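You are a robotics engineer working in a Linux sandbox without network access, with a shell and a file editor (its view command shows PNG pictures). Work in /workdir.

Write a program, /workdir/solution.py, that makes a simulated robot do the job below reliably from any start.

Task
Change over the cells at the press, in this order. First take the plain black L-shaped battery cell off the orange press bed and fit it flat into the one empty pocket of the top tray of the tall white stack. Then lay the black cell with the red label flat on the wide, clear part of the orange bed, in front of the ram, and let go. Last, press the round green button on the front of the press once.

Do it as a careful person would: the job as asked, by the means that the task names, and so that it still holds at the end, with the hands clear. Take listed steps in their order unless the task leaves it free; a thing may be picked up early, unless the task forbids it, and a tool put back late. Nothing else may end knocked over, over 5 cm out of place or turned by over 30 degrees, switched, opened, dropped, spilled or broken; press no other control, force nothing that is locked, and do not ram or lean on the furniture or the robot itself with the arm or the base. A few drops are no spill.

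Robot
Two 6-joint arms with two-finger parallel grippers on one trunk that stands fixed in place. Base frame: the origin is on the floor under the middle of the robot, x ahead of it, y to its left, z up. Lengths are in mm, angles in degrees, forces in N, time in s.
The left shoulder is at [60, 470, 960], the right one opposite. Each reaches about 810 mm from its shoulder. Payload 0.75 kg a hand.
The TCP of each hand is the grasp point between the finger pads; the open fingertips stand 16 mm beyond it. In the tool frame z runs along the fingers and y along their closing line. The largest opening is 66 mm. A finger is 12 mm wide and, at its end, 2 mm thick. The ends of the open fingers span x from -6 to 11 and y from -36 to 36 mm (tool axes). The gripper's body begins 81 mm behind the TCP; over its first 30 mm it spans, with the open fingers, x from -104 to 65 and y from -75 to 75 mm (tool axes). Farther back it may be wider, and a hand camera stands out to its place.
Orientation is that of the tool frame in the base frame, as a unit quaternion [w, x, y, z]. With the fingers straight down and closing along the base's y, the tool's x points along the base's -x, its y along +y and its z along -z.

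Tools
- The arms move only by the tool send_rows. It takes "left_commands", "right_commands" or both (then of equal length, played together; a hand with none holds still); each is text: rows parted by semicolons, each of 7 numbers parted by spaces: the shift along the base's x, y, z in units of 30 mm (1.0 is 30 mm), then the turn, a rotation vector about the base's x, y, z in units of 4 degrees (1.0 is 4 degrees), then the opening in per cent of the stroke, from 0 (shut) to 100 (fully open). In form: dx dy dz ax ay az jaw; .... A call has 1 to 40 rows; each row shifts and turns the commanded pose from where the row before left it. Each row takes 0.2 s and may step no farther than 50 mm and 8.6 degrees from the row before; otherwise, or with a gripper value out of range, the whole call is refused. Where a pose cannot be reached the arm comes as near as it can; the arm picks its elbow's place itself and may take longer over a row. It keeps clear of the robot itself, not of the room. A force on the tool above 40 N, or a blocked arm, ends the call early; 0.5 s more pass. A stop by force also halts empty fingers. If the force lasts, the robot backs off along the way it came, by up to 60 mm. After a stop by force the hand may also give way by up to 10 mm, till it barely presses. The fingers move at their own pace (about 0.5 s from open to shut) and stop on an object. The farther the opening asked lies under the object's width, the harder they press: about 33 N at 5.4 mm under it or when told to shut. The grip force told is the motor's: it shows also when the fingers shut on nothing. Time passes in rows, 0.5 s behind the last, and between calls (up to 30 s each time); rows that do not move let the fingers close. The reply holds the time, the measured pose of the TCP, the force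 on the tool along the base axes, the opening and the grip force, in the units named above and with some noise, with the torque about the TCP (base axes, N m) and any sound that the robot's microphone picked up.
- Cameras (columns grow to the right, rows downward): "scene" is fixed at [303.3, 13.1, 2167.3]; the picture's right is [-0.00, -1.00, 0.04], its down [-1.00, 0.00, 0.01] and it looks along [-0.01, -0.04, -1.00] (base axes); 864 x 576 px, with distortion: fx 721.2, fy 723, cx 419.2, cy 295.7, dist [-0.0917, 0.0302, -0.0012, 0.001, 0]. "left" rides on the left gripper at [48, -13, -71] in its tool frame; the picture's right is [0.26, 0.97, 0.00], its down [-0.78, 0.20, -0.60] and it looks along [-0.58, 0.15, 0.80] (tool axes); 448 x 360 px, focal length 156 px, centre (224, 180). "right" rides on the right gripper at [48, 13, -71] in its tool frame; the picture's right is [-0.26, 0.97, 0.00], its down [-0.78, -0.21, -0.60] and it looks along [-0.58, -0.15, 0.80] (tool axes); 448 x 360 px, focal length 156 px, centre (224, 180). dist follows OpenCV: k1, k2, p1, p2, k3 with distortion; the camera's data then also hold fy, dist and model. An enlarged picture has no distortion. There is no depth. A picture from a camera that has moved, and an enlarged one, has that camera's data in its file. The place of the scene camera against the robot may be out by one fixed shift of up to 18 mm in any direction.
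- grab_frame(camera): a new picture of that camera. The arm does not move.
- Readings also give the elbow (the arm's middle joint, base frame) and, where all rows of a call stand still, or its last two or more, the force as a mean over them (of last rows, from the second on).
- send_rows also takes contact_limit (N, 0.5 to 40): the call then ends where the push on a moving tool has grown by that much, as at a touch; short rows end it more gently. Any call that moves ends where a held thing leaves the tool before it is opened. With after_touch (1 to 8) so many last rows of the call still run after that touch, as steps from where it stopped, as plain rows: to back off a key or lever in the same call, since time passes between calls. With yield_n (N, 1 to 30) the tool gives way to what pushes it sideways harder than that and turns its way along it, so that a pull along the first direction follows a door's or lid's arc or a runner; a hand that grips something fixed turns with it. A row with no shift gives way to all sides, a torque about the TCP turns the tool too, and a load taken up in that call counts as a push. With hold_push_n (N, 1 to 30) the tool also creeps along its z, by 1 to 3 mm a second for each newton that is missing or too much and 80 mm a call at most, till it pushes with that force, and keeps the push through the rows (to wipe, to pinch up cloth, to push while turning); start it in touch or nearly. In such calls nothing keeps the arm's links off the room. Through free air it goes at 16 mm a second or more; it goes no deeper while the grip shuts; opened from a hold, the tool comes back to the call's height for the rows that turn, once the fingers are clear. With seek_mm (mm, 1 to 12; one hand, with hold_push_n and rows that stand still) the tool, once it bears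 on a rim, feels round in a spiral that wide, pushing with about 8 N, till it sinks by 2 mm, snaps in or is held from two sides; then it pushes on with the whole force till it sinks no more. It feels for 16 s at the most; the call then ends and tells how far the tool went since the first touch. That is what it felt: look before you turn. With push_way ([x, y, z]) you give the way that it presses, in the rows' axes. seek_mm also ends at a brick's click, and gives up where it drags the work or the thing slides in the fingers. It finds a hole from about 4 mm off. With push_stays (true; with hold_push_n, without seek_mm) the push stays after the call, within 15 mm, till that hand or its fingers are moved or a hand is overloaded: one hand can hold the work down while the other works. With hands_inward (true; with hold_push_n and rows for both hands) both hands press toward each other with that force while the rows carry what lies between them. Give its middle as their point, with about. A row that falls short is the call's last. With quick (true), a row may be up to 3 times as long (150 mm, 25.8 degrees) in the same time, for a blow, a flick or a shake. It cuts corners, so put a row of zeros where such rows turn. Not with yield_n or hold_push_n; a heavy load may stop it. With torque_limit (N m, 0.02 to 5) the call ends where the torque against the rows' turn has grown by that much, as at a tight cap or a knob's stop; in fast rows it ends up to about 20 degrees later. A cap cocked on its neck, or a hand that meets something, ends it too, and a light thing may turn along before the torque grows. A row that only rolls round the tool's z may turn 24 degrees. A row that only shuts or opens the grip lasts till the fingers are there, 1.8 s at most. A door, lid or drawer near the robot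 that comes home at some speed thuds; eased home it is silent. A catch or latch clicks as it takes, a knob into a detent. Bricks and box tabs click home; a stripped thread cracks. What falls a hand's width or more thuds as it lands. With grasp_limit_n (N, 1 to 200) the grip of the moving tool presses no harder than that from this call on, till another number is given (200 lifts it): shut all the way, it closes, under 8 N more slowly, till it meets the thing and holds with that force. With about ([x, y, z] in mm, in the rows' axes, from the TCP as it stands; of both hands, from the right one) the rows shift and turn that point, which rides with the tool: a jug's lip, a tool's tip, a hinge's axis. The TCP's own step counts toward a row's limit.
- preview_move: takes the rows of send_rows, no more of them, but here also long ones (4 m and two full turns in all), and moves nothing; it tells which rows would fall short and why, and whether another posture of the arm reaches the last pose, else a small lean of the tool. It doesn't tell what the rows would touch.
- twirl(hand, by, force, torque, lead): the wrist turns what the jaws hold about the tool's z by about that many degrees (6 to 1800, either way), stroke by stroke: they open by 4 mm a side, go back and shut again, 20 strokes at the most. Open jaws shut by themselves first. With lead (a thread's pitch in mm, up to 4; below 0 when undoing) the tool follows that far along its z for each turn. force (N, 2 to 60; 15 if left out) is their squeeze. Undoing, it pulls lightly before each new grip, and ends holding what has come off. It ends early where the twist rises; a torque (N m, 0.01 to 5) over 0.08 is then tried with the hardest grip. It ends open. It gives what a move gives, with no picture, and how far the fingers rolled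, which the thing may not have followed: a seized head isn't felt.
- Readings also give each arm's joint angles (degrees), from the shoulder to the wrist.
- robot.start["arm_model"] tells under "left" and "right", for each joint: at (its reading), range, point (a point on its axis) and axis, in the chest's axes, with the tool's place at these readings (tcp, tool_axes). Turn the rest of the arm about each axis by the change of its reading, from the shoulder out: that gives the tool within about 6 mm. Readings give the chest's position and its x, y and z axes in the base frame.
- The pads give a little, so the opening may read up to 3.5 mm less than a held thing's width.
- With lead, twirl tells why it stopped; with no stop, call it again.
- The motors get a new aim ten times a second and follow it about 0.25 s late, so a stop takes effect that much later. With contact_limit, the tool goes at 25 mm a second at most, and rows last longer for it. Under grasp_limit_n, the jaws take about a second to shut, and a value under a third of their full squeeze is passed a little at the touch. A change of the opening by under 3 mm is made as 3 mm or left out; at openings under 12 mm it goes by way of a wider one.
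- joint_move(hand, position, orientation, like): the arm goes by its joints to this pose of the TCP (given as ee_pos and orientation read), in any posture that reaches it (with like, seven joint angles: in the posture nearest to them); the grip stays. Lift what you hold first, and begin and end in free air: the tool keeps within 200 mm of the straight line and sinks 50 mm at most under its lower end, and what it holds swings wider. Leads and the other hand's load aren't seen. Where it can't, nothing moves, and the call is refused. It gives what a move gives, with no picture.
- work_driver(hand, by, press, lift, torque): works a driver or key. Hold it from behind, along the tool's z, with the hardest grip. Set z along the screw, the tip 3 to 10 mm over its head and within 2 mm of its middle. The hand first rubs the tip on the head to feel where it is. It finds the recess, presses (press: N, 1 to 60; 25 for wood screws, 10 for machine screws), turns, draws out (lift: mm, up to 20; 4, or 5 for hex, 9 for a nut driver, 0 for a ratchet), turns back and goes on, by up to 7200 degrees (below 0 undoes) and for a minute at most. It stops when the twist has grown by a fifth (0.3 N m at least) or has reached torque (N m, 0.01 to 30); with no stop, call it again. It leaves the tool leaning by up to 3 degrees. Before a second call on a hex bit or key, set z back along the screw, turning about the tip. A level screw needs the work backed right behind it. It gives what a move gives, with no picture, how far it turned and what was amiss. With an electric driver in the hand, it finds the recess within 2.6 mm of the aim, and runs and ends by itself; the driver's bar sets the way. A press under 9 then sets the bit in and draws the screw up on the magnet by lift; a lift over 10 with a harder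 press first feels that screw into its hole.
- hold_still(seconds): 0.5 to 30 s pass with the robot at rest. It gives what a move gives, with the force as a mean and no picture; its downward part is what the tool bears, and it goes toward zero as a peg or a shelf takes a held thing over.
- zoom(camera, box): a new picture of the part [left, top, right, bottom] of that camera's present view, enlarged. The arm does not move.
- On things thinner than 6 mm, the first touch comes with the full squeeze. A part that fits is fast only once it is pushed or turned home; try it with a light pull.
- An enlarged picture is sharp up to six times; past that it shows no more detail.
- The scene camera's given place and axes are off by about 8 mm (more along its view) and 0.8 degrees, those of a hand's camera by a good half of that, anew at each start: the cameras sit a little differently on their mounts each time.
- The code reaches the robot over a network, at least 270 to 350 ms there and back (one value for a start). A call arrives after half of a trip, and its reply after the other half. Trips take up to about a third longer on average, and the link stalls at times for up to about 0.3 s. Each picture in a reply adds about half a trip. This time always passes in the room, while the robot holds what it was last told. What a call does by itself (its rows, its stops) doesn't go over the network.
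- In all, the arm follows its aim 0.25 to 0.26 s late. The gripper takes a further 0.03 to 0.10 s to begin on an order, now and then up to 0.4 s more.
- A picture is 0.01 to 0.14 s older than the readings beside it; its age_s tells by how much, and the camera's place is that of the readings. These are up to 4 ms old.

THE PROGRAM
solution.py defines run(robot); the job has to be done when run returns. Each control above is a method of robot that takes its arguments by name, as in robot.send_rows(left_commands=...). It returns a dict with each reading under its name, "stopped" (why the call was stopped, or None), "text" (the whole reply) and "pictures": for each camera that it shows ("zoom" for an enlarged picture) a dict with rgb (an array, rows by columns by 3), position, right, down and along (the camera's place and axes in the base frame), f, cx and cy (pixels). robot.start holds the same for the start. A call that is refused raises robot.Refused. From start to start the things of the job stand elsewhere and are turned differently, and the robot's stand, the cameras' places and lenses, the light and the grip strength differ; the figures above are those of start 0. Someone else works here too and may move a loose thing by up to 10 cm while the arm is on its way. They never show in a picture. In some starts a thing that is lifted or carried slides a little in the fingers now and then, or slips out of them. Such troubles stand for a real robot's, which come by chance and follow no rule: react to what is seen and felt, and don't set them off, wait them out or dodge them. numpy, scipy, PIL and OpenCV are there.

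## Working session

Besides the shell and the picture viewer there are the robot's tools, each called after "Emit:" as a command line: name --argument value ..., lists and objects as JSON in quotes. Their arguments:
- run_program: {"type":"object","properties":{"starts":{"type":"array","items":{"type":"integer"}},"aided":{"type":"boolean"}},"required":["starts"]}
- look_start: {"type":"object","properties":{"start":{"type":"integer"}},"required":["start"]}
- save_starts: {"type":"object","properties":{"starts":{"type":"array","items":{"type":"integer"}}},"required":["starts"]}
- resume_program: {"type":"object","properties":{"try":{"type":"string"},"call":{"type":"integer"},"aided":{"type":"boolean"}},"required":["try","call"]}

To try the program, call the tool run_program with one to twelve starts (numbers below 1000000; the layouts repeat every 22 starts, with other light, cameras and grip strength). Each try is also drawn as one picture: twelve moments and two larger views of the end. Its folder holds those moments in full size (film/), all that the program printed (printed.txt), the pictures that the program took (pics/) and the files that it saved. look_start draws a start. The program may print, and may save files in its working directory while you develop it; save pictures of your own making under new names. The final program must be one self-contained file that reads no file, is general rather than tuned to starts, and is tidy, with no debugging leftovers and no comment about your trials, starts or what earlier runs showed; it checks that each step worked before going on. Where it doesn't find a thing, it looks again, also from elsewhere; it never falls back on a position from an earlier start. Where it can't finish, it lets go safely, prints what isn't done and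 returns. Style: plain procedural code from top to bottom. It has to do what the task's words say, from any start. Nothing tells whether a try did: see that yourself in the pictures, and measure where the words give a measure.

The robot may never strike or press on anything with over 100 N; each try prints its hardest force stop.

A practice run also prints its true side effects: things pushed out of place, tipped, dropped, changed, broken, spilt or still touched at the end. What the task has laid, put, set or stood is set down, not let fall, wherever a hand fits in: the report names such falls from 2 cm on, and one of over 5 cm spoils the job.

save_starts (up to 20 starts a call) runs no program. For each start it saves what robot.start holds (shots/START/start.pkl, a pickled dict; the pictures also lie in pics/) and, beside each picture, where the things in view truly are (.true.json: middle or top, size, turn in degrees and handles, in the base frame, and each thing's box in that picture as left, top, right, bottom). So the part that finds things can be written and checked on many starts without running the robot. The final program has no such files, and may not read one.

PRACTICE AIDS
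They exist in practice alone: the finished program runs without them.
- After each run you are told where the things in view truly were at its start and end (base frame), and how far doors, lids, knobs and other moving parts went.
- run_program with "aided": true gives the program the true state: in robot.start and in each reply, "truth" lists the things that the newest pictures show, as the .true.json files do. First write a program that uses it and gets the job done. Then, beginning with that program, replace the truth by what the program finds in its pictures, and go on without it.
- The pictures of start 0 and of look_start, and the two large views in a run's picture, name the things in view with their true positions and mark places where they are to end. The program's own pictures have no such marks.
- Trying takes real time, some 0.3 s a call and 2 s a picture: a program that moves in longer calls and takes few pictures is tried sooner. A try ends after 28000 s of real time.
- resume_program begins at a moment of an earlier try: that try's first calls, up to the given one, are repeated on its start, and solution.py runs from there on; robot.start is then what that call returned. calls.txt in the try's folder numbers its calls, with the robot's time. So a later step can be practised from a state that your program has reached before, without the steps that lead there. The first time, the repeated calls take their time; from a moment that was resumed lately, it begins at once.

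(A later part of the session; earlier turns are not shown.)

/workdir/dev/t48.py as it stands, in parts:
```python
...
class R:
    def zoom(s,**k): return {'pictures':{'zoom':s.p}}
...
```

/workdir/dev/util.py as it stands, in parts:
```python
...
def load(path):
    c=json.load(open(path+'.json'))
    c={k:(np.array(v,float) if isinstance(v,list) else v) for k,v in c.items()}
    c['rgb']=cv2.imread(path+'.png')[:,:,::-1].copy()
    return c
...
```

Emit:
resume_program --try "071_start119" --call 82 --aided true

```text
start 119: the program ran to its end; ended at 189 s after 0 calls; force stops 0; side effects: press start is still touched; picture: runs/075_start119/film.png
truly, at the start (base frame, mm): battery cell middle [447.0, 58.0, 877.0], turned -135.0 degrees; top tray middle right pocket top [429.0, 251.0, 860.0], turned -89.0 degrees; red-flagged battery cell middle [390.0, -290.0, 762.0], turned -90.0 degrees; orange press bed top [425.0, 48.0, 875.0], turned -90.0 degrees; green press button middle [368.0, -60.0, 836.0], slid to -0.0 (shut 0.0, open 3.0); cell tabs middle [368.0, 219.0, 863.0], turned to 12.7 degrees (shut 0.0, open 20.0); battery cell middle [330.0, 249.0, 862.0], turned -89.0 degrees; cell tabs middle [451.0, 10.0, 878.0], turned to 18.0 degrees (shut 0.0, open 20.0); press ram middle [529.0, 0.0, 931.0], slid to 0.0 (shut 0.0, open 10.0); press power switch middle [348.0, -70.0, 789.0], turned to 22.0 degrees (shut -22.0, open 22.0); cell tray middle [426.0, 313.0, 861.0], turned -89.0 degrees; cell tabs middle [364.0, 343.0, 863.0], turned to 17.4 degrees (shut 0.0, open 20.0); cell tray middle [426.0, 313.0, 852.0], turned -89.0 degrees; cell tray middle [426.0, 313.0, 842.0], turned -89.0 degrees; battery cell middle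 [528.0, 253.0, 862.0], turned -89.0 degrees; battery cell middle [327.0, 372.0, 862.0], turned -89.0 degrees
truly, at the end (base frame, mm): battery cell middle [428.0, 251.0, 862.0], turned -89.0 degrees; top tray middle right pocket top [430.0, 251.0, 860.0], turned -89.0 degrees; red-flagged battery cell middle [425.0, 48.0, 877.0], turned -90.0 degrees; orange press bed top [425.0, 48.0, 875.0], turned -90.0 degrees; green press button middle [371.0, -60.0, 836.0], slid to 3.0 (shut 0.0, open 3.0); press power switch middle [348.0, -70.0, 789.0], turned to 22.0 degrees (shut -22.0, open 22.0); counter reset button middle [371.0, -8.0, 836.0], slid to -0.0 (shut 0.0, open 2.0); cell tabs middle [462.0, 17.0, 876.0], turned to -0.4 degrees (shut 0.0, open 20.0); press ram middle [529.0, 0.0, 931.0], slid to 0.0 (shut 0.0, open 10.0); cell tabs middle [368.0, 219.0, 863.0], turned to 12.7 degrees (shut 0.0, open 20.0); battery cell middle [327.0, 373.0, 862.0], turned -89.0 degrees; cell tabs middle [466.0, 221.0, 863.0], turned to 17.5 degrees (shut 0.0, open 20.0); battery cell middle [330.0, 249.0, 862.0], turned -89.0 degrees; battery cell middle [427.0, 375.0, 862.0], turned -89.0 degrees; cell tabs middle [365.0, 343.0, 863.0], turned to 17.4 degrees (shut 0.0, open 20.0); cell tabs middle [464.0, 345.0, 863.0], turned to 17.3 degrees (shut 0.0, open 20.0)
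truly, parts that move: green press button slides from 0 (shut) to 3 (open) mm: -0 at the start, -0 to 3 on the way, 3 at the end; cell tabs turns from 0 (shut) to 20 (open) degrees: 12.7 at the start, 12.7 to 12.7 on the way, 12.7 at the end; cell tabs turns from 0 (shut) to 20 (open) degrees: 18 at the start, 18 to 18 on the way, 18 at the end; press ram slides from 0 (shut) to 10 (open) mm: 0 at the start, 0 to 0 on the way, 0 at the end; press power switch turns from -22 (shut) to 22 (open) degrees: 22 at the start, 22 to 22 on the way, 22 at the end; cell tabs turns from 0 (shut) to 20 (open) degrees: 17.4 at the start, 17.4 to 17.4 on the way, 17.4 at the end; cell tabs turns from 0 (shut) to 20 (open) degrees: 17.4 at the start, 17.4 to 17.4 on the way, 17.4 at the end; cell tabs turns from 0 (shut) to 20 (open) degrees: -0 at the start, -0 to -0 on the way, -0 at the end
clock: 189.3
right_ee_pos: [345.8, -63.3, 832.9]
right_orientation: [0.509, 0.021, 0.86, 0.02]
right_contact_force: [-11.2, -12.2, 6.7]
right_mean force: [-10.95, -12.46, 7.45]
right_moment: [-0.11, -0.24, -0.33]
right_grip_width: 0.0
right_gripper_force: 24.0
right_joint angles: [74.7, 37.5, 0.0, 103.4, -82.3, 58.2, 138.2]
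right_elbow: [120.8, -248.1, 1162.1]
right joints allow a turn about the tool's z of: [30.0, -310.0]
heard: click
```

Emit:
resume_program --try "071_start119" --call 83 --aided true

```text
start 119: the program ran to its end; ended at 196 s after 0 calls; force stops 0; side effects: none; picture: runs/076_start119/film.png
truly, at the start (base frame, mm): battery cell middle [447.0, 58.0, 877.0], turned -135.0 degrees; top tray middle right pocket top [429.0, 251.0, 860.0], turned -89.0 degrees; red-flagged battery cell middle [390.0, -290.0, 762.0], turned -90.0 degrees; orange press bed top [425.0, 48.0, 875.0], turned -90.0 degrees; green press button middle [368.0, -60.0, 836.0], slid to -0.0 (shut 0.0, open 3.0); cell tabs middle [368.0, 219.0, 863.0], turned to 12.7 degrees (shut 0.0, open 20.0); battery cell middle [330.0, 249.0, 862.0], turned -89.0 degrees; cell tabs middle [451.0, 10.0, 878.0], turned to 18.0 degrees (shut 0.0, open 20.0); press ram middle [529.0, 0.0, 931.0], slid to 0.0 (shut 0.0, open 10.0); press power switch middle [348.0, -70.0, 789.0], turned to 22.0 degrees (shut -22.0, open 22.0); cell tray middle [426.0, 313.0, 861.0], turned -89.0 degrees; cell tabs middle [364.0, 343.0, 863.0], turned to 17.4 degrees (shut 0.0, open 20.0); cell tray middle [426.0, 313.0, 852.0], turned -89.0 degrees; cell tray middle [426.0, 313.0, 842.0], turned -89.0 degrees; battery cell middle [528.0, 253.0, 862.0], turned -89.0 degrees; battery cell middle [327.0, 372.0, 862.0], turned -89.0 degrees
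truly, at the end (base frame, mm): battery cell middle [428.0, 251.0, 862.0], turned -89.0 degrees; top tray middle right pocket top [430.0, 251.0, 860.0], turned -89.0 degrees; red-flagged battery cell middle [425.0, 48.0, 877.0], turned -90.0 degrees; orange press bed top [425.0, 48.0, 875.0], turned -90.0 degrees; press power switch middle [348.0, -70.0, 789.0], turned to 22.0 degrees (shut -22.0, open 22.0); counter reset button middle [371.0, -8.0, 836.0], slid to -0.0 (shut 0.0, open 2.0); cell tabs middle [462.0, 17.0, 876.0], turned to -0.4 degrees (shut 0.0, open 20.0); press ram middle [529.0, 0.0, 931.0], slid to 0.0 (shut 0.0, open 10.0); cell tabs middle [368.0, 219.0, 863.0], turned to 12.7 degrees (shut 0.0, open 20.0); battery cell middle [327.0, 373.0, 862.0], turned -89.0 degrees; battery cell middle [330.0, 249.0, 862.0], turned -89.0 degrees; battery cell middle [427.0, 375.0, 862.0], turned -89.0 degrees; cell tabs middle [466.0, 221.0, 863.0], turned to 17.5 degrees (shut 0.0, open 20.0); cell tabs middle [365.0, 343.0, 863.0], turned to 17.4 degrees (shut 0.0, open 20.0); cell tabs middle [464.0, 345.0, 863.0], turned to 17.3 degrees (shut 0.0, open 20.0); cell tray middle [427.0, 313.0, 861.0], turned -89.0 degrees
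truly, parts that move: green press button slides from 0 (shut) to 3 (open) mm: -0 at the start, -0 to -0 on the way, -0 at the end; cell tabs turns from 0 (shut) to 20 (open) degrees: 12.7 at the start, 12.7 to 12.7 on the way, 12.7 at the end; cell tabs turns from 0 (shut) to 20 (open) degrees: 18 at the start, 18 to 18 on the way, 18 at the end; press ram slides from 0 (shut) to 10 (open) mm: 0 at the start, 0 to 0 on the way, 0 at the end; press power switch turns from -22 (shut) to 22 (open) degrees: 22 at the start, 22 to 22 on the way, 22 at the end; cell tabs turns from 0 (shut) to 20 (open) degrees: 17.4 at the start, 17.4 to 17.4 on the way, 17.4 at the end; counter reset button slides from 0 (shut) to 2 (open) mm: -0 at the start, -0 to -0 on the way, -0 at the end; cell tabs turns from 0 (shut) to 20 (open) degrees: -0.4 at the start, -0.4 to -0.4 on the way, -0.4 at the end
clock: 196.1
right_ee_pos: [329.2, -61.5, 830.6]
right_orientation: [0.512, 0.019, 0.859, 0.02]
right_contact_force: [3.1, 5.5, 0.2]
right_moment: [0.1, 0.29, 0.37]
right_grip_width: 0.0
right_gripper_force: 24.0
right_joint angles: [77.0, 37.6, 0.0, 104.1, -81.5, 59.6, 139.4]
right_elbow: [112.2, -246.0, 1161.1]
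right joints allow a turn about the tool's z of: [30.0, -130.0]
heard: click
```

```bash
cd /workdir; for i in 3 4 5 6 7 8 9; do echo "=== x$i"; grep -v '^    \(low\|x, y\|points\|picture\|_SHOTS.app\)' dev/x$i.py | head -60; done | cut -c1-200 | head -230
```

```text
=== x3
def run(robot):
    np.set_printoptions(precision=1, suppress=True, linewidth=200)
    obstacles = []
    arm = make_arm(robot, 'left', obstacles)
    park(arm); park(make_arm(robot, 'right', obstacles))
    bed = survey(arm, find_bed); obstacles += [(bed['pose'], *b) for b in PRESS_BOXES]
    tray = visit_tray(arm, survey(arm, find_tray)); pocket = tray['pose'] @ pose(tray['pocket'])
    calibrate_camera(arm, tray, pocket[:3, 3])
    spot = yawed(bed['pose'] @ pose(CLEAR_SPOT), -90)
    ground, cell = None, None
    for k in range(6):
        ground, cell, picture = locate(arm, [bed], False, ground, cell)
        if cell is None: print('lost'); return
        cost, grip, opening, target, choice = plan_grip(arm, cell, [spot], picture, ground, [])
        held = pick(arm, cell, grip, opening, ground)
        if held is None: print(k, choice, 'pick failed', reading(arm, 'grip_width')); continue
        t0 = arm['reply']['clock']; dist = 35; last = read_pose(arm); h0 = held; out = []
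        for n in range(16):
            move(arm, raised(spot @ pose([(-1) ** n * 12, (-1) ** n * 12, 0]), 20 + 20 * (n % 2)) @ inv(held))
            dist += norm(read_pose(arm)[:3, 3] - last[:3, 3]); last = read_pose(arm)
            if not holding(arm): break
            if n % 3 == 0:
                c = measure_cell(look(arm), bed, true_pose(arm) @ h0, [6, 1, 3, 1, 6, 1])
                out.append(None if c is None else difference(np.eye(4), inv(true_pose(arm) @ h0) @ c)[[0, 2, 4]].round(1).tolist())
        print(k, choice, 'held' if holding(arm) else 'DROP', 'dist %.0f t %.1f' % (dist, arm['reply']['clock'] - t0), out)
        if holding(arm): put(arm, held, spot, bed)
        else: let_go(arm)
        cell = spot
=== x4
import sys; sys.path.insert(0,'dev')
from util import *
s,log=getlog('019_start11')
press=log[82][1]['right_commands']; back=log[83][1]['right_commands']
open('solution.py','w').write(f'''
import numpy as np
def run(robot):
    Z=lambda: robot.zoom(camera="right", box=[280,80,448,215])
    robot.hold_still(seconds=6); Z()
    rows="{back}".split(";")
    for r in rows[:3]:
        o=robot.send_rows(right_commands=r); print(o["right_ee_pos"],o["text"].split("\\n")[-1][:40]); Z()
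    o=robot.send_rows(right_commands=";".join(rows[3:])); Z()
    print(o["right_ee_pos"])
''')
=== x5
def _shot(arm, tag):
    p = arm['robot'].zoom(camera='right', box=[280, 80, 448, 215])['pictures']['zoom']['rgb']
_SHOTS = []
def _swing(arm, mm):
    a = joints(arm) + arm['lead']; b = a.copy()
    rate = forward(arm, a)[1][0, 0]
    b[0] += mm / rate
    send(arm, [difference(forward(arm, a)[0], forward(arm, b)[0]), np.zeros(6)])
    arm['lead'] = b - joints(arm)
_old_face_button = face_button
def face_button(arm, face):
    face = _old_face_button(arm, face)
    rng = np.random.default_rng(1)
    set_opening(arm, 0)
    for variant in _VARIANTS:
        for k in range(_N):
            f = face @ pose([*(rng.uniform(-2, 2, 2) * (k > 0)), 0])
            if k or variant != _VARIANTS[0]:
                move(arm, before_button(f, 35)); move(arm, before_button(f, 12))
            if variant.startswith('creep'): _PACE[0] = 1.2
            move(arm, before_button(f, -6), touch=True)
            _PACE[0] = 48
            if variant == 'creep':
                _PACE[0] = 1.2; move(arm, before_button(f, 5)); _PACE[0] = 48; move(arm, before_button(f, 20))
            if variant == 'out':
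                _PACE[0] = 0.6; move(arm, before_button(f, 5)); _PACE[0] = 48; move(arm, before_button(f, 20))
            if variant == 'fast':
                global EASING
                old, EASING = EASING, (1.0,); move(arm, before_button(f, 17)); EASING = old
            if variant == 'now': move(arm, before_button(f, 20))
            if variant == 'swing': _swing(arm, -14); move(arm, before_button(f, 20))
            if variant == 'slow': move(arm, true_pose(arm)); move(arm, before_button(f, 6)); move(arm, before_button(f, 20))
            _shot(arm, variant + str(k))
    _pk.dump(_SHOTS, open('shots.pkl', 'wb'))
    return None

_PACE = [48]
_old_send = send
def send(arm, steps, **k):
    out = []
    for c in steps:
        n = int(norm(c[:3]) / _PACE[0]) + 1
        out += [c / n] * n
    return _old_send(arm, out, **k)
=== x6
def _shot(arm, tag):
    p = arm['robot'].zoom(camera='right', box=[280, 80, 448, 215])['pictures']['zoom']['rgb']
_SHOTS = []
_old_face_button = face_button
def face_button(arm, face):
    face = _old_face_button(arm, face)
    rng = np.random.default_rng(2)
    set_opening(arm, 0)
    for k in range(24):
        f = face @ pose([*(rng.uniform(-3, 3, 2) * (k > 0)), rng.uniform(-1.5, 1.5)])
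        if k:
            move(arm, before_button(f, 35)); move(arm, before_button(f, STANDOFF))
        move(arm, before_button(f, -6), touch=True, pace=PRESS_PACE)
        move(arm, before_button(f, 5), pace=RELEASE_PACE)
        move(arm, before_button(f, STANDOFF))
        _shot(arm, str(k + 1))
    _pk.dump(_SHOTS, open('shots.pkl', 'wb'))
    return None
=== x7
_DROP = [None]; _ARMED = [False]
_old_put, _old_transfer, _old_send = put, transfer, send
def send(arm, steps, pace=FULL_PACE):
    if _ARMED[0] and len(steps) > 6:
        _ARMED[0] = False
        if _HAND == 'left': steps = [c / n for c in steps for n in [int(norm(c[:3]) / 12) + 1] for _ in range(n)]
        y = true_pose(arm)[1, 3] + np.cumsum([c[1] for c in steps])
        k = int(np.argmax(y > _DROP[0])); _DROP[0] = None
        rows = [" ".join(f"{n:.4f}" for n in [*c[:3] / 30, *c[3:] / 4, 0 if i < k else 70]) for i, c in enumerate(steps)]
        arm["reply"] = arm["robot"].send_rows(**{arm["hand"] + "_commands": ";".join(rows[:40])})
        arm["opening"] = 46.2
        return arm["reply"]["stopped"] or (_old_send(arm, steps[40:]) if steps[40:] else None)
    return _old_send(arm, steps, pace)
def put(arm, held, target, ground):
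    _ARMED[0] = _DROP[0] is not None
    return _old_put(arm, held, target, ground)
def transfer(arm, labelled, grounds, goal, targets, lies_right):
    if arm['hand'] != _HAND: return _old_transfer(arm, labelled, grounds, goal, targets, lies_right)
    bed = [g for g in grounds if g['name'] == 'bed'][0]; bench = [g for g in grounds if g['name'] == 'bench'][0]
    bench['slack'] = 3.0
    rng = np.random.default_rng(_SEED)
    for y in _YS:
        _DROP[0] = bed['pose'][1, 3] + y; n = len(_LOG)
        _say('%3d DROPTEST' % n, y)
        ok = _old_transfer(arm, labelled, grounds, goal, targets, lies_right)
        print(y, ok, n, len(_LOG), end='; ')
        if not ok or y == _YS[-1]: break
        if labelled: back = bench, [bed['pose'] @ pose([-35, -338, -115], [0, 0, -90])]
        else: back = bed, [bed['pose'] @ pose(CLEAR_SPOT, [0, 0, rng.uniform(-110, -70)])]
        if not _old_transfer(arm, labelled, grounds, *back, lambda c, t: True): print('back failed'); break
    return False
=== x8
_SHOTS = []
def _shot(arm, f, tag):
def transfer(*a): return True
def _snap(arm, f, d):
    send(arm, [np.r_[d * f[:3, 2], 0, 0, 0], np.zeros(6), np.zeros(6)], pace=49.5)
    arm['lead'] = np.zeros(6)
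_old_face_button = face_button
def face_button(arm, face):
    face = _old_face_button(arm, face)
    rng = np.random.default_rng(2)
    set_opening(arm, 0)
    first = True
    for v, n in _VARIANTS:
        for k in range(n):
            f = face @ pose([*(rng.uniform(-2.5, 2.5, 2) * (not first)), rng.uniform(-1.5, 1.5) * (not first)])
            if not first:
                move(arm, before_button(f, 35))
                if k % 2: move(arm, before_button(f @ pose([*rng.uniform(-3, 3, 2), 0]), STANDOFF + rng.uniform(-3, 3)))
                move(arm, before_button(f, STANDOFF))
            first = False
            move(arm, before_button(f, -6 if v == 'A' else -9), touch=True, pace=48 if v == 'B' else 1.2)
            _shot(arm, face, v + str(k))
            if v == 'A':
                move(arm, before_button(f, 5), pace=0.6); move(arm, before_button(f, STANDOFF))
            else:
                _snap(arm, f, 45)
            _shot(arm, face, v + str(k))
    _pk.dump(_SHOTS, open('shots.pkl', 'wb'))
    return None
=== x9
_SHOTS = []
def _shot(arm, f, tag):
def transfer(*a): return True
def _snap(arm, f, d):
    send(arm, [np.r_[d * f[:3, 2], 0, 0, 0], np.zeros(6), np.zeros(6)], pace=49.5)
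    arm['lead'] = np.zeros(6)
_old_face_button = face_button
def face_button(arm, face):
    face = _old_face_button(arm, face)
    rng = np.random.default_rng(2)
    set_opening(arm, 0)
    for v, depth, pace, out, n in _VARIANTS:
        silent = 0
        for k in range(n):
            f = face @ pose([*rng.uniform(-3, 3, 2), rng.uniform(-2, 2)])
            goals = [before_button(f, 35), before_button(f, STANDOFF)]
            if k % 2: goals.insert(1, before_button(f @ pose([*rng.uniform(-3, 3, 2), 0]), STANDOFF + rng.uniform(-3, 3)))
            move(arm, *goals)
            arm['sounds'] = ''
            move(arm, before_button(f, -depth), touch=True, pace=pace)
            silent += 'click' not in arm['sounds']
            if out == 'slow': move(arm, before_button(f, 5), pace=0.6); move(arm, before_button(f, STANDOFF))
            elif out == 'now': move(arm, before_button(f, 20))
            else: _snap(arm, f, 45)
            if k % 20 == 19: _shot(arm, face, v + ('-%d' % silent if silent else '')); silent = 0
    _pk.dump(_SHOTS, open('shots.pkl', 'wb'))
    return None
```

```bash
cd /workdir; python3 - <<'E'
import glob,pickle
for f in sorted(glob.glob('runs/*/shots.pkl')):
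    s=pickle.load(open(f,'rb'))
    print(f.split('/')[1], [t for t,_ in s])
E
```

```text
025_start11 ['now0', 'now1', 'now2', 'now3', 'now4', 'now5', 'now6', 'now7', 'now8', 'now9', 'now10', 'now11', 'swing0', 'swing1', 'swing2', 'swing3', 'swing4', 'swing5', 'swing6', 'swing7', 'swing8', 'swing9', 'swing10', 'swing11', 'slow0', 'slow1', 'slow2', 'slow3', 'slow4', 'slow5', 'slow6', 'slow7', 'slow8', 'slow9', 'slow10', 'slow11']
026_start11 ['creep0', 'creep1', 'creep2', 'creep3', 'creep4', 'creep5', 'creep6', 'creep7', 'creep8', 'creep9', 'creep10', 'creep11', 'out0', 'out1', 'out2', 'out3', 'out4', 'out5', 'out6', 'out7', 'out8', 'out9', 'out10', 'out11', 'fast0', 'fast1', 'fast2', 'fast3', 'fast4', 'fast5', 'fast6', 'fast7', 'fast8', 'fast9', 'fast10', 'fast11']
027_start21 ['1', '2', '3', '4', '5', '6', '7', '8', '9', '10', '11', '12', '13', '14', '15', '16', '17', '18', '19', '20', '21', '22', '23', '24']Traceback (most recent call last):
  File "<stdin>", line 4, in <module>
ValueError: too many values to unpack (expected 2)
```

```bash
cd /workdir; cat > solution.py <<'E'
import numpy as np
def run(robot):
    out=[]
    for k in range(16):
        r=robot.send_rows(right_commands="%.4f 0 0 0 0 0 0"%(-0.774/30))
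        p=robot.zoom(camera="right", box=[100,40,348,240])
        b=[t for t in p.get('truth',[]) if 'green' in str(t)]
        if k==0: print(b, list(r['pictures']) if 'pictures' in r else None)
        out.append('%d %s %s %s %s %s'%(k, r['right_ee_pos'], r['right_joint angles'], r['right_contact_force'], 'click' in r['text'], str(b)[:400]))
    open('o.txt','w').write('\n'.join(out))
E
```

```text
(no output)
```

Emit:
resume_program --try "071_start119" --call 82 --aided true

```text
start 119: the program ran to its end; ended at 213 s after 32 calls; force stops 0; side effects: none; picture: runs/077_start119/film.png
truly, at the start (base frame, mm): battery cell middle [447.0, 58.0, 877.0], turned -135.0 degrees; top tray middle right pocket top [429.0, 251.0, 860.0], turned -89.0 degrees; red-flagged battery cell middle [390.0, -290.0, 762.0], turned -90.0 degrees; orange press bed top [425.0, 48.0, 875.0], turned -90.0 degrees; green press button middle [368.0, -60.0, 836.0], slid to -0.0 (shut 0.0, open 3.0); cell tabs middle [368.0, 219.0, 863.0], turned to 12.7 degrees (shut 0.0, open 20.0); battery cell middle [330.0, 249.0, 862.0], turned -89.0 degrees; cell tabs middle [451.0, 10.0, 878.0], turned to 18.0 degrees (shut 0.0, open 20.0); press ram middle [529.0, 0.0, 931.0], slid to 0.0 (shut 0.0, open 10.0); press power switch middle [348.0, -70.0, 789.0], turned to 22.0 degrees (shut -22.0, open 22.0); cell tray middle [426.0, 313.0, 861.0], turned -89.0 degrees; cell tabs middle [364.0, 343.0, 863.0], turned to 17.4 degrees (shut 0.0, open 20.0); cell tray middle [426.0, 313.0, 852.0], turned -89.0 degrees; cell tray middle [426.0, 313.0, 842.0], turned -89.0 degrees; battery cell middle [528.0, 253.0, 862.0], turned -89.0 degrees; battery cell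 middle [327.0, 372.0, 862.0], turned -89.0 degrees
truly, at the end (base frame, mm): battery cell middle [428.0, 251.0, 862.0], turned -89.0 degrees; top tray middle right pocket top [430.0, 251.0, 860.0], turned -89.0 degrees; red-flagged battery cell middle [425.0, 48.0, 877.0], turned -90.0 degrees; orange press bed top [425.0, 48.0, 875.0], turned -90.0 degrees; press power switch middle [348.0, -70.0, 789.0], turned to 22.0 degrees (shut -22.0, open 22.0); counter reset button middle [371.0, -8.0, 836.0], slid to -0.0 (shut 0.0, open 2.0); cell tabs middle [462.0, 17.0, 876.0], turned to -0.4 degrees (shut 0.0, open 20.0); press ram middle [529.0, 0.0, 931.0], slid to 0.0 (shut 0.0, open 10.0); cell tabs middle [368.0, 219.0, 863.0], turned to 12.7 degrees (shut 0.0, open 20.0); battery cell middle [327.0, 373.0, 862.0], turned -89.0 degrees; battery cell middle [330.0, 249.0, 862.0], turned -89.0 degrees; cell tabs middle [466.0, 221.0, 863.0], turned to 17.5 degrees (shut 0.0, open 20.0); battery cell middle [427.0, 375.0, 862.0], turned -89.0 degrees; cell tabs middle [365.0, 343.0, 863.0], turned to 17.4 degrees (shut 0.0, open 20.0); cell tabs middle [464.0, 345.0, 863.0], turned to 17.3 degrees (shut 0.0, open 20.0); caliper thumb wheel middle [439.0, -384.0, 766.0], turned to 38.2 degrees (shut 0.0, open 360.0)
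truly, parts that move: green press button slides from 0 (shut) to 3 (open) mm: -0 at the start, -0 to -0 on the way, -0 at the end; cell tabs turns from 0 (shut) to 20 (open) degrees: 12.7 at the start, 12.7 to 12.7 on the way, 12.7 at the end; cell tabs turns from 0 (shut) to 20 (open) degrees: 18 at the start, 18 to 18 on the way, 18 at the end; press ram slides from 0 (shut) to 10 (open) mm: 0 at the start, 0 to 0 on the way, 0 at the end; press power switch turns from -22 (shut) to 22 (open) degrees: 22 at the start, 22 to 22 on the way, 22 at the end; cell tabs turns from 0 (shut) to 20 (open) degrees: 17.4 at the start, 17.4 to 17.4 on the way, 17.4 at the end; counter reset button slides from 0 (shut) to 2 (open) mm: -0 at the start, -0 to -0 on the way, -0 at the end; cell tabs turns from 0 (shut) to 20 (open) degrees: -0.4 at the start, -0.4 to -0.4 on the way, -0.4 at the end
[] []
```

```bash
cd /workdir; cut -c1-330 runs/077_start119/o.txt
```

```text
0 [345.8, -63.2, 832.8] [74.7, 37.6, 0.0, 103.4, -82.3, 58.2, 138.2] [-10.4, -13.1, 6.6] False []
1 [345.8, -63.0, 832.7] [74.7, 37.6, 0.0, 103.3, -82.3, 58.2, 138.2] [-8.0, -8.8, 6.2] False []
2 [345.7, -62.9, 832.6] [74.7, 37.6, 0.0, 103.3, -82.3, 58.2, 138.2] [-5.5, -4.8, 6.5] False []
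3 [345.7, -62.8, 832.6] [74.7, 37.6, 0.0, 103.3, -82.3, 58.2, 138.2] [-6.7, -4.1, 6.5] False []
4 [345.7, -62.5, 832.6] [74.7, 37.6, 0.0, 103.3, -82.4, 58.2, 138.2] [-3.9, -4.7, 5.6] False []
5 [345.5, -62.3, 832.5] [74.8, 37.7, 0.0, 103.3, -82.4, 58.2, 138.2] [-5.3, -7.9, 5.6] False []
6 [345.1, -62.2, 832.5] [74.8, 37.7, 0.0, 103.3, -82.3, 58.3, 138.2] [-2.6, -3.7, 4.1] False []
7 [344.9, -62.1, 832.4] [74.9, 37.7, 0.0, 103.3, -82.3, 58.3, 138.2] [-2.1, -0.3, 3.3] False []
8 [344.0, -61.8, 832.1] [75.0, 37.7, 0.0, 103.3, -82.3, 58.3, 138.2] [-0.8, -0.2, 2.5] False []
9 [343.6, -61.8, 832.0] [75.0, 37.7, 0.0, 103.3, -82.3, 58.4, 138.3] [-0.2, 2.3, 2.5] False []
10 [343.2, -61.7, 832.0] [75.1, 37.7, 0.0, 103.3, -82.3, 58.4, 138.4] [-0.7, 2.4, 2.4] False []
11 [342.5, -61.6, 832.1] [75.2, 37.7, 0.0, 103.4, -82.4, 58.5, 138.5] [1.3, 3.2, 1.9] False []
12 [342.4, -61.9, 832.0] [75.2, 37.8, 0.0, 103.4, -82.4, 58.6, 138.5] [2.3, 3.6, 1.2] False []
13 [341.5, -62.0, 831.7] [75.3, 37.8, 0.0, 103.5, -82.4, 58.7, 138.8] [2.6, 4.2, 2.0] False []
14 [341.3, -62.2, 831.5] [75.4, 37.8, 0.0, 103.5, -82.4, 58.7, 138.8] [1.8, 0.1, 2.1] False []
15 [340.7, -61.9, 831.5] [75.5, 37.8, 0.0, 103.6, -82.4, 58.8, 138.8] [3.5, 4.4, 0.8] False []
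```

```bash
cd /workdir; python3 - <<'E'
import glob,pickle
for f in sorted(glob.glob('runs/*/shots.pkl')):
    s=pickle.load(open(f,'rb'))
    t=[x[0] for x in s]
    print(f.split('/')[1], len(t), t[:14] if isinstance(t[0],str) else '?')
E
for i in 11 12 13 14 15 16; do echo "=== x$i"; grep -v '^    \(low\|x, y\|points\|picture\|_SHOTS.app\)' dev/x$i.py | head -48; done | cut -c1-160 | head -170
```

```text
025_start11 36 ['now0', 'now1', 'now2', 'now3', 'now4', 'now5', 'now6', 'now7', 'now8', 'now9', 'now10', 'now11', 'swing0', 'swing1']
026_start11 36 ['creep0', 'creep1', 'creep2', 'creep3', 'creep4', 'creep5', 'creep6', 'creep7', 'creep8', 'creep9', 'creep10', 'creep11', 'out0', 'out1']
027_start21 24 ['1', '2', '3', '4', '5', '6', '7', '8', '9', '10', '11', '12', '13', '14']
034_start47 96 ['A0', 'A0', 'A1', 'A1', 'A2', 'A2', 'A3', 'A3', 'A4', 'A4', 'A5', 'A5', 'A6', 'A6']
036_start11 13 ['A', 'A', 'A', 'B', 'B', 'B', 'C', 'C', 'C', 'D', 'D', 'D', 'E']
036_start21 13 ['A', 'A', 'A', 'B', 'B', 'B', 'C', 'C', 'C', 'D', 'D', 'D', 'E']
036_start45 13 ['A', 'A', 'A', 'B', 'B', 'B', 'C', 'C', 'C', 'D', 'D', 'D', 'E']
036_start47 13 ['A', 'A', 'A', 'B', 'B', 'B', 'C', 'C', 'C', 'D', 'D', 'D', 'E']
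042_start56 2 ?
043_start56 2 ?
044_start11 6 ['-0 +1', '-0 +0', '-0 +0', '-0 +0', '-0 +0', '-0 +0']
044_start21 6 ['-0 +0', '-0 +0', '-0 +0', '-0 +0', '-0 +0', '-0 +0']
044_start47 6 ['-0 +0', '-0 +0', '-0 +0', '-0 +0', '-0 +0', '-0 +0']
044_start53 6 ['-0 +0', '-0 +0', '-0 +0', '-0 +0', '-0 +0', '-0 +0']
044_start56 6 ['-0 +0', '-0 +0', '-0 +0', '-0 +0', '-0 +0', '-0 +0']
044_start57 6 ['-0 +0', '-0 +0', '-0 +0', '-0 +0', '-0 +0', '-0 +0']
044_start60 6 ['-0 +0', '-0 +0', '-0 +0', '-0 +0', '-0 +0', '-0 +0']
044_start62 6 ['-0 +0', '-0 +0', '-0 +0', '-0 +0', '-0 +0', '-0 +0']
044_start64 6 ['-0 +0', '-0 +0', '-0 +0', '-0 +0', '-0 +0', '-0 +0']
044_start66 6 ['-0 +0', '-0 +0', '-0 +0', '-0 +0', '-0 +0', '-0 +0']
044_start69 6 ['-0 +0', '-0 +0', '-0 +0', '-0 +0', '-0 +0', '-0 +0']
044_start72 6 ['-0 +0', '-0 +0', '-0 +0', '-0 +0', '-0 +0', '-0 +0']
045_start21 6 ['1.2 -0 d1 +0', '0.6 -0 d2 +0', '0.3 -0 d1 +0', 'tap1 c1', 'tap2 c3', 'tap4 c3']
045_start47 6 ['1.2 -0 d1 +0', '0.6 -0 d1 +0', '0.3 -1 d2 +0', 'tap1 c3', 'tap2 c3', 'tap4 c3']
045_start53 6 ['1.2 -0 d4 +0', '0.6 -0 d3 +0', '0.3 -1 d0 +1', 'tap1 c1', 'tap2 c4', 'tap4 c3']
045_start72 6 ['1.2 -0 d1 +0', '0.6 -0 d0 +0', '0.3 -1 d1 +0', 'tap1 c1', 'tap2 c3', 'tap4 c4']
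058_start11 5 ['A -0 d0 s0', 'B -0 d0 s0', 'C -0 d7 s0', 'D -0 d1 s0', 'E -0 d0 s0']
058_start21 5 ['A -0 d0 s0', 'B -0 d1 s0', 'C -0 d0 s0', 'D -0 d0 s0', 'E -2 d0 s0']
058_start47 5 ['A -1 d2 s0', 'B -1 d7 s0', 'C -0 d10 s0', 'D -2 d10 s0', 'E -0 d3 s0']
058_start93 5 ['A -0 d0 s0', 'B -0 d0 s1', 'C -0 d3 s0', 'D -0 d0 s0', 'E -1 d0 s0']
059_start11 6 ['S6 -0 d2 +0', 'W6 -0 d1 +40', 'P6 -0 d0 +16', 'S2 -0 d0 +4', 'W2 -0 d3 +31', 'P2 -0 d2 +24']
059_start21 6 ['S6 -0 d1 +1', 'W6 -0 d1 +37', 'P6 -0 d2 +15', 'S2 -0 d2 +0', 'W2 -2 d3 +19', 'P2 -0 d2 +3']
059_start47 6 ['S6 -0 d0 +2', 'W6 -0 d0 +40', 'P6 -0 d0 +13', 'S2 -0 d3 +2', 'W2 -0 d0 +31', 'P2 -0 d2 +9']
060_start11 4 ['1.2/5/6 -0 d2 +0', '1.2/5/2 -1 d1 +1', '3/5/3 -0 d0 +0', '1.2/3.5/3 -2 d3 +1']
060_start21 4 ['1.2/5/6 -0 d5 +0', '1.2/5/2 -1 d5 +2', '3/5/3 -0 d3 +0', '1.2/3.5/3 -0 d5 +2']
060_start47 4 ['1.2/5/6 -0 d2 +0', '1.2/5/2 -0 d3 +0', '3/5/3 -0 d4 +0', '1.2/3.5/3 -3 d4 +1']
=== x11
_SHOTS = []
def _shot(arm, f, tag):
def transfer(*a): return True
_old_face_button = face_button
def face_button(arm, face):
    face = _old_face_button(arm, face)
    rng = np.random.default_rng(int(face[1, 3] * 1000) % 1000)
    set_opening(arm, 0)
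    for pace in (1.2, 0.6, 0.3):
      silent = late = double = 0
      for k in range(50):
        f = face @ pose([*rng.uniform(-3, 3, 2), rng.uniform(-1.5, 1.5)])
        move(arm, before_button(f, 35), before_button(f, STANDOFF))
        arm['sounds'] = ''
        move(arm, before_button(f, -6), touch=True, pace=pace)
        silent += 'click' not in arm['sounds']; double += arm['sounds'].count('click') > 1
        arm['sounds'] = ''
        back_off(arm, (STANDOFF + 6) * f[:3, 2])
        late += 'click' in arm['sounds']
      move(arm, before_button(face, STANDOFF))
      _shot(arm, face, '%.1f -%d d%d +%d' % (pace, silent, double, late))
    for rows in (1, 2, 4):
        move(arm, before_button(face, 35), before_button(face, STANDOFF))
        move(arm, before_button(face, 4)); arm['sounds'] = ''
        d = np.r_[13 * face[:3, 2], 0, 0, 0]
        z = [np.zeros(6)] * (rows - 1)
        send(arm, [-d, *z, 1.5 * d, *z, -1.5 * d, *z, 1.5 * d, *z, -1.5 * d, *z, 2 * d]); arm['lead'] = np.zeros(6)
        move(arm, before_button(face, STANDOFF))
        _shot(arm, face, 'tap%d c%d' % (rows, arm['sounds'].count('click')))
    _pk.dump(_SHOTS, open('shots.pkl', 'wb'))
    return None
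=== x12
_SHOTS = []
def _shot(arm, f, tag):
_VARIANTS = [('A', 2.0, 8, 0, 10), ('B', 3.5, 9, 0, 10), ('C', 7, 8, 1, 10), ('D', 1.2, 7, 0, 6), ('E', 3.5, 7, 1, 20)]
def transfer(*a): return True
_old_face_button = face_button
def face_button(arm, face):
    face = _old_face_button(arm, face)
    rng = np.random.default_rng(int(face[1, 3] * 1000) % 1000)
    set_opening(arm, 0)
    for v, pin, depth, wait, pout in _VARIANTS:
        silent = double = stops = 0
        for k in range(40):
            f = face @ pose([*rng.uniform(-3, 3, 2), rng.uniform(-1.5, 1.5)])
            move(arm, before_button(f, 30), before_button(f, 6))
            arm['sounds'] = ''
            u = np.r_[f[:3, 2], 0, 0, 0]
            n, m = int(np.ceil((6 + depth) / pin)), int(np.ceil((STANDOFF + depth) / pout))
            stops += send(arm, [-u * (6 + depth) / n] * n + [0 * u] * wait + [u * (STANDOFF + depth) / m] * m)
            arm['lead'] = -arm['lead'] * 0
            silent += 'click' not in arm['sounds']; double += arm['sounds'].count('click') > 1
            if k % 8 == 7: move(arm, before_button(f, 45))
        move(arm, before_button(face, STANDOFF))
        _shot(arm, face, '%s -%d d%d s%d' % (v, silent, double, stops))
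    _pk.dump(_SHOTS, open('shots.pkl', 'wb'))
    return None
=== x13
_SHOTS = []
def _shot(arm, f, tag):
_VARIANTS = [('S', 6), ('W', 6), ('P', 6), ('S', 2), ('W', 2), ('P', 2)]
def transfer(*a): return True
def _release(arm, shift, kind, pace):
    angles = joints(arm) + arm["lead"]
    rates = forward(arm, angles)[1]
    swing = np.linalg.solve(rates, np.r_[shift, 0, 0, 0])
    if kind == 'W': swing = np.r_[shift @ shift / (shift @ rates[:3, 0]) * 0.6, np.zeros(5)]
    if kind == 'P': swing = np.r_[np.linalg.solve(rates[:3, :3], shift), np.zeros(3)]
    aims = [forward(arm, angles + p * swing)[0] for p in np.linspace(0, 1, int(norm(shift) / pace) + 1)]
    send(arm, [difference(*pair) for pair in zip(aims, aims[1:])])
    arm["lead"], arm["command"] = angles + swing - joints(arm), aims[-1]
_old_face_button = face_button
def face_button(arm, face):
    face = _old_face_button(arm, face)
    rng = np.random.default_rng(int(face[1, 3] * 1000) % 1000)
    set_opening(arm, 0)
    for v, pace in _VARIANTS:
        silent = double = late = 0
        for k in range(40):
            f = face @ pose([*rng.uniform(-3, 3, 2), rng.uniform(-1.5, 1.5)])
            move(arm, before_button(f, 35), before_button(f, STANDOFF))
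            arm['sounds'] = ''
            move(arm, before_button(f, -6), touch=True, pace=PRESS_PACE)
            silent += 'click' not in arm['sounds']; double += arm['sounds'].count('click') > 1
            arm['sounds'] = ''
            _release(arm, (STANDOFF + 6) * f[:3, 2], v, pace)
            late += 'click' in arm['sounds']
        move(arm, before_button(face, STANDOFF))
        _shot(arm, face, '%s%g -%d d%d +%d' % (v, pace, silent, double, late))
    _pk.dump(_SHOTS, open('shots.pkl', 'wb'))
    return None
=== x14
_SHOTS = []
def _shot(arm, f, tag):
_VARIANTS = [(1.2, 5, 6), (1.2, 5, 2), (3, 5, 3), (1.2, 3.5, 3)]
def transfer(*a): return True
def _poke(arm, shift, pace):
    angles = joints(arm) + arm["lead"]
    frame, rates = forward(arm, angles)
    sweep = rates[:3] + np.radians(np.cross(rates[3:].T, frame[:3, :3] @ TIP)).T
    angles[[0, 3, 4]] += np.linalg.solve(sweep[:, [0, 3, 4]], shift)
    change = difference(frame, forward(arm, angles)[0])
    stopped = send(arm, [change], pace)
    arm["lead"], arm["command"] = angles - joints(arm), displaced(arm["command"], change)
def _gap(arm, f, d): return apply(before_button(f, d), TIP) - apply(true_pose(arm), TIP)
_old_face_button = face_button
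def face_button(arm, face):
    face = _old_face_button(arm, face)
    rng = np.random.default_rng(int(face[1, 3] * 1000) % 1000)
    set_opening(arm, 0)
    for pin, depth, pout in _VARIANTS:
        silent = double = late = 0
        for k in range(20):
            f = face @ pose([*rng.uniform(-3, 3, 2), rng.uniform(-1.5, 1.5)])
            move(arm, before_button(f, 28), before_button(f, STANDOFF))
            arm['sounds'] = ''
            _poke(arm, _gap(arm, f, 7), 3); a = _gap(arm, f, 7)
            _poke(arm, _gap(arm, f, -depth), pin); b = _gap(arm, f, -depth); F = reading(arm, 'contact_force')
            silent += 'click' not in arm['sounds']; double += arm['sounds'].count('click') > 1
            arm['sounds'] = ''
            _poke(arm, (10 + depth) * f[:3, 2], pout)
            _say('POKE', a, b, F, _gap(arm, f, 10))
            late += 'click' in arm['sounds']
        move(arm, before_button(face, STANDOFF))
        _shot(arm, face, '%g/%g/%g -%d d%d +%d' % (pin, depth, pout, silent, double, late))
    _pk.dump(_SHOTS, open('shots.pkl', 'wb'))
    return None
=== x15
_old_transfer, _old_slide = transfer, slide
def slide(arm, cell, grip, ground, way):
    _say('%3d SLIDE' % len(_LOG), way, _p(inv(ground['pose']) @ cell))
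    _old_slide(arm, cell, grip, ground, way)
    after, _ = match_cell(picture, ground, False)
    _say('%3d SLID' % len(_LOG), None if after is None else (_p(inv(ground['pose']) @ after), _p(inv(cell) @ after)))
def transfer(arm, labelled, grounds, goal, targets, lies_right):
    if labelled: return False
    bed = grounds[0]
    rng = np.random.default_rng(int(bed['pose'][1, 3] * 1000) % 1000)
    near = lambda c, t: norm(difference(c, t)[[0, 1, 5]]) < 5
    for k in range(3):
        target = bed['pose'] @ pose([rng.uniform(-12, 8), 27, 0], [0, 0, rng.uniform(-3, 3)])
        if not _old_transfer(arm, False, grounds, bed, [target], near): print('lay failed'); return False
        for j in range(3):
            ground, cell, picture = locate(arm, grounds, False, bed, target)
            target = cell
            gap = apply(inv(bed['pose']) @ cell, [0, -30.5, 0])[1] + 19
            _say('GAP', gap)
            if gap < 4: break
            cost, grip, opening, _, choice = plan_grip(arm, cell, [cell], picture, ground, [])
            slide(arm, cell, grip, ground, -(gap - 2))
        print('gap %.1f' % gap, end='; ')
    ok = _old_transfer(arm, labelled, grounds, goal, targets, lies_right)
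    print('final', ok)
    return False
=== x16
_old_transfer = transfer
def transfer(arm, labelled, *a):
    print(_old_transfer(arm, labelled, *a)); return False
def park(arm, _p=park):
    if len(_LOG) < 40: _p(arm)
```

```bash
cd /workdir; python3 - <<'E'
import glob,pickle,cv2,numpy as np
rows=[]
for f in sorted(glob.glob('runs/045*/shots.pkl')+glob.glob('runs/058*/shots.pkl')+glob.glob('runs/060*/shots.pkl')+glob.glob('runs/059*/shots.pkl')):
    s=pickle.load(open(f,'rb'))
    ims=[]
    for t,im in s:
        im=cv2.resize(im,(170,52)); c=np.zeros((68,172,3),np.uint8); c[16:,:170]=im
        cv2.putText(c,t,(1,12),0,0.42,(255,255,255),1); ims.append(c)
    while len(ims)<6: ims.append(np.zeros((68,172,3),np.uint8))
    l=np.zeros((68,90,3),np.uint8); cv2.putText(l,f.split('/')[1].replace('start',''),(1,40),0,0.5,(255,255,0),1)
    rows.append(np.hstack([l]+ims[:6]))
cv2.imwrite('v/a.png',np.vstack(rows)[...,::-1])
E
```

```text
(no output)
```

View /workdir/v/a.png

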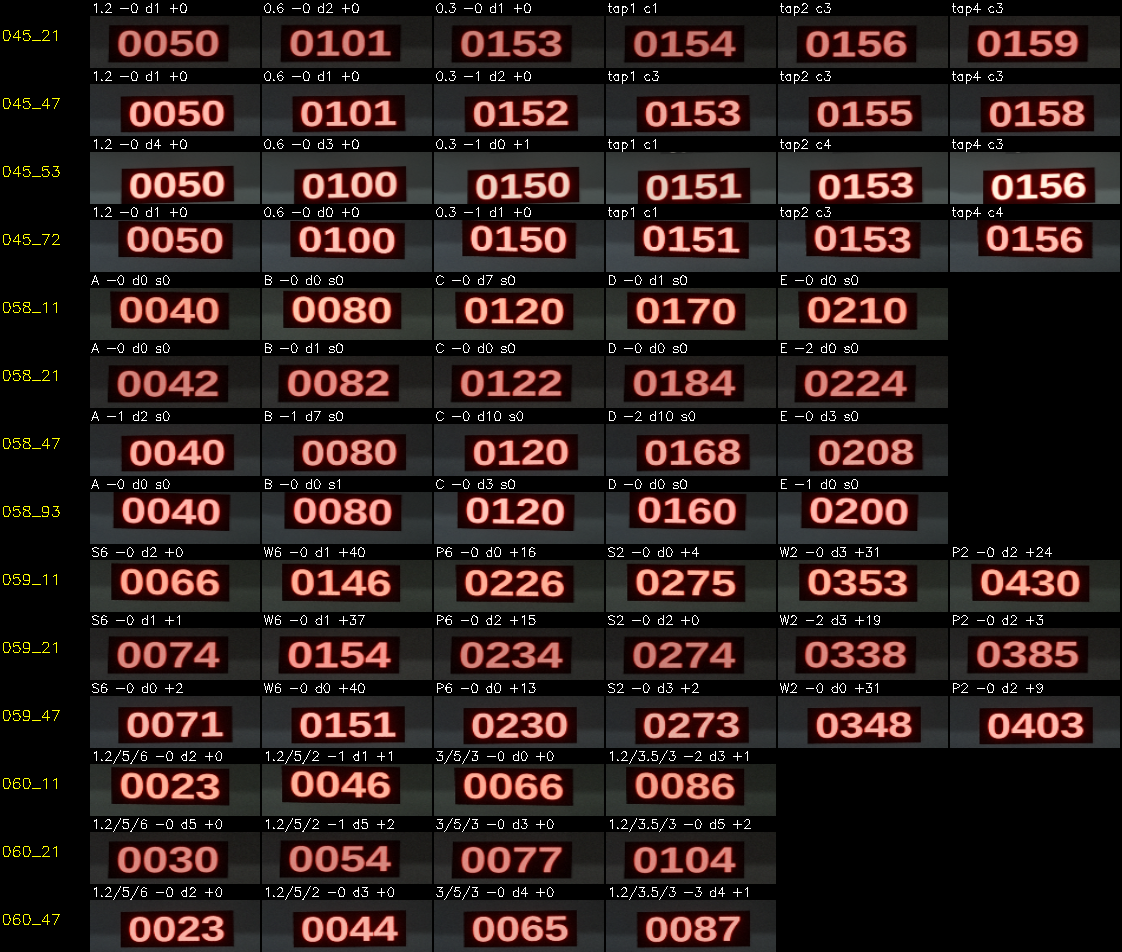

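```bash
cd /workdir; grep -h '^_VARIANTS' runs/036_start11/solution.py runs/034_start47/solution.py runs/025_start11/solution.py runs/026_start11/solution.py; python3 - <<'E'
import glob,pickle,cv2,numpy as np
rows=[]
for f in sorted(glob.glob('runs/036*/shots.pkl'))+sorted(glob.glob('runs/044*/shots.pkl')):
    s=pickle.load(open(f,'rb'))
    ims=[]
    for t,im in s:
        im=cv2.resize(im,(90,30)); c=np.zeros((44,92,3),np.uint8); c[14:,:90]=im
        cv2.putText(c,t,(1,11),0,0.4,(255,255,255),1); ims.append(c)
    while len(ims)<13: ims.append(np.zeros((44,92,3),np.uint8))
    l=np.zeros((44,70,3),np.uint8); cv2.putText(l,f.split('/')[1].replace('start',''),(1,30),0,0.45,(255,255,0),1)
    rows.append(np.hstack([l]+ims[:13]))
cv2.imwrite('v/a.png',np.vstack(rows)[...,::-1])
E
```

```text
_VARIANTS=[('A',6,1.2,'slow',60),('B',9,48,'snap',60),('C',9,1.2,'snap',60),('D',9,1.2,'slow',60),('E',6,48,'now',20)]
_VARIANTS=[('A',16),('B',16),('C',16)]
```

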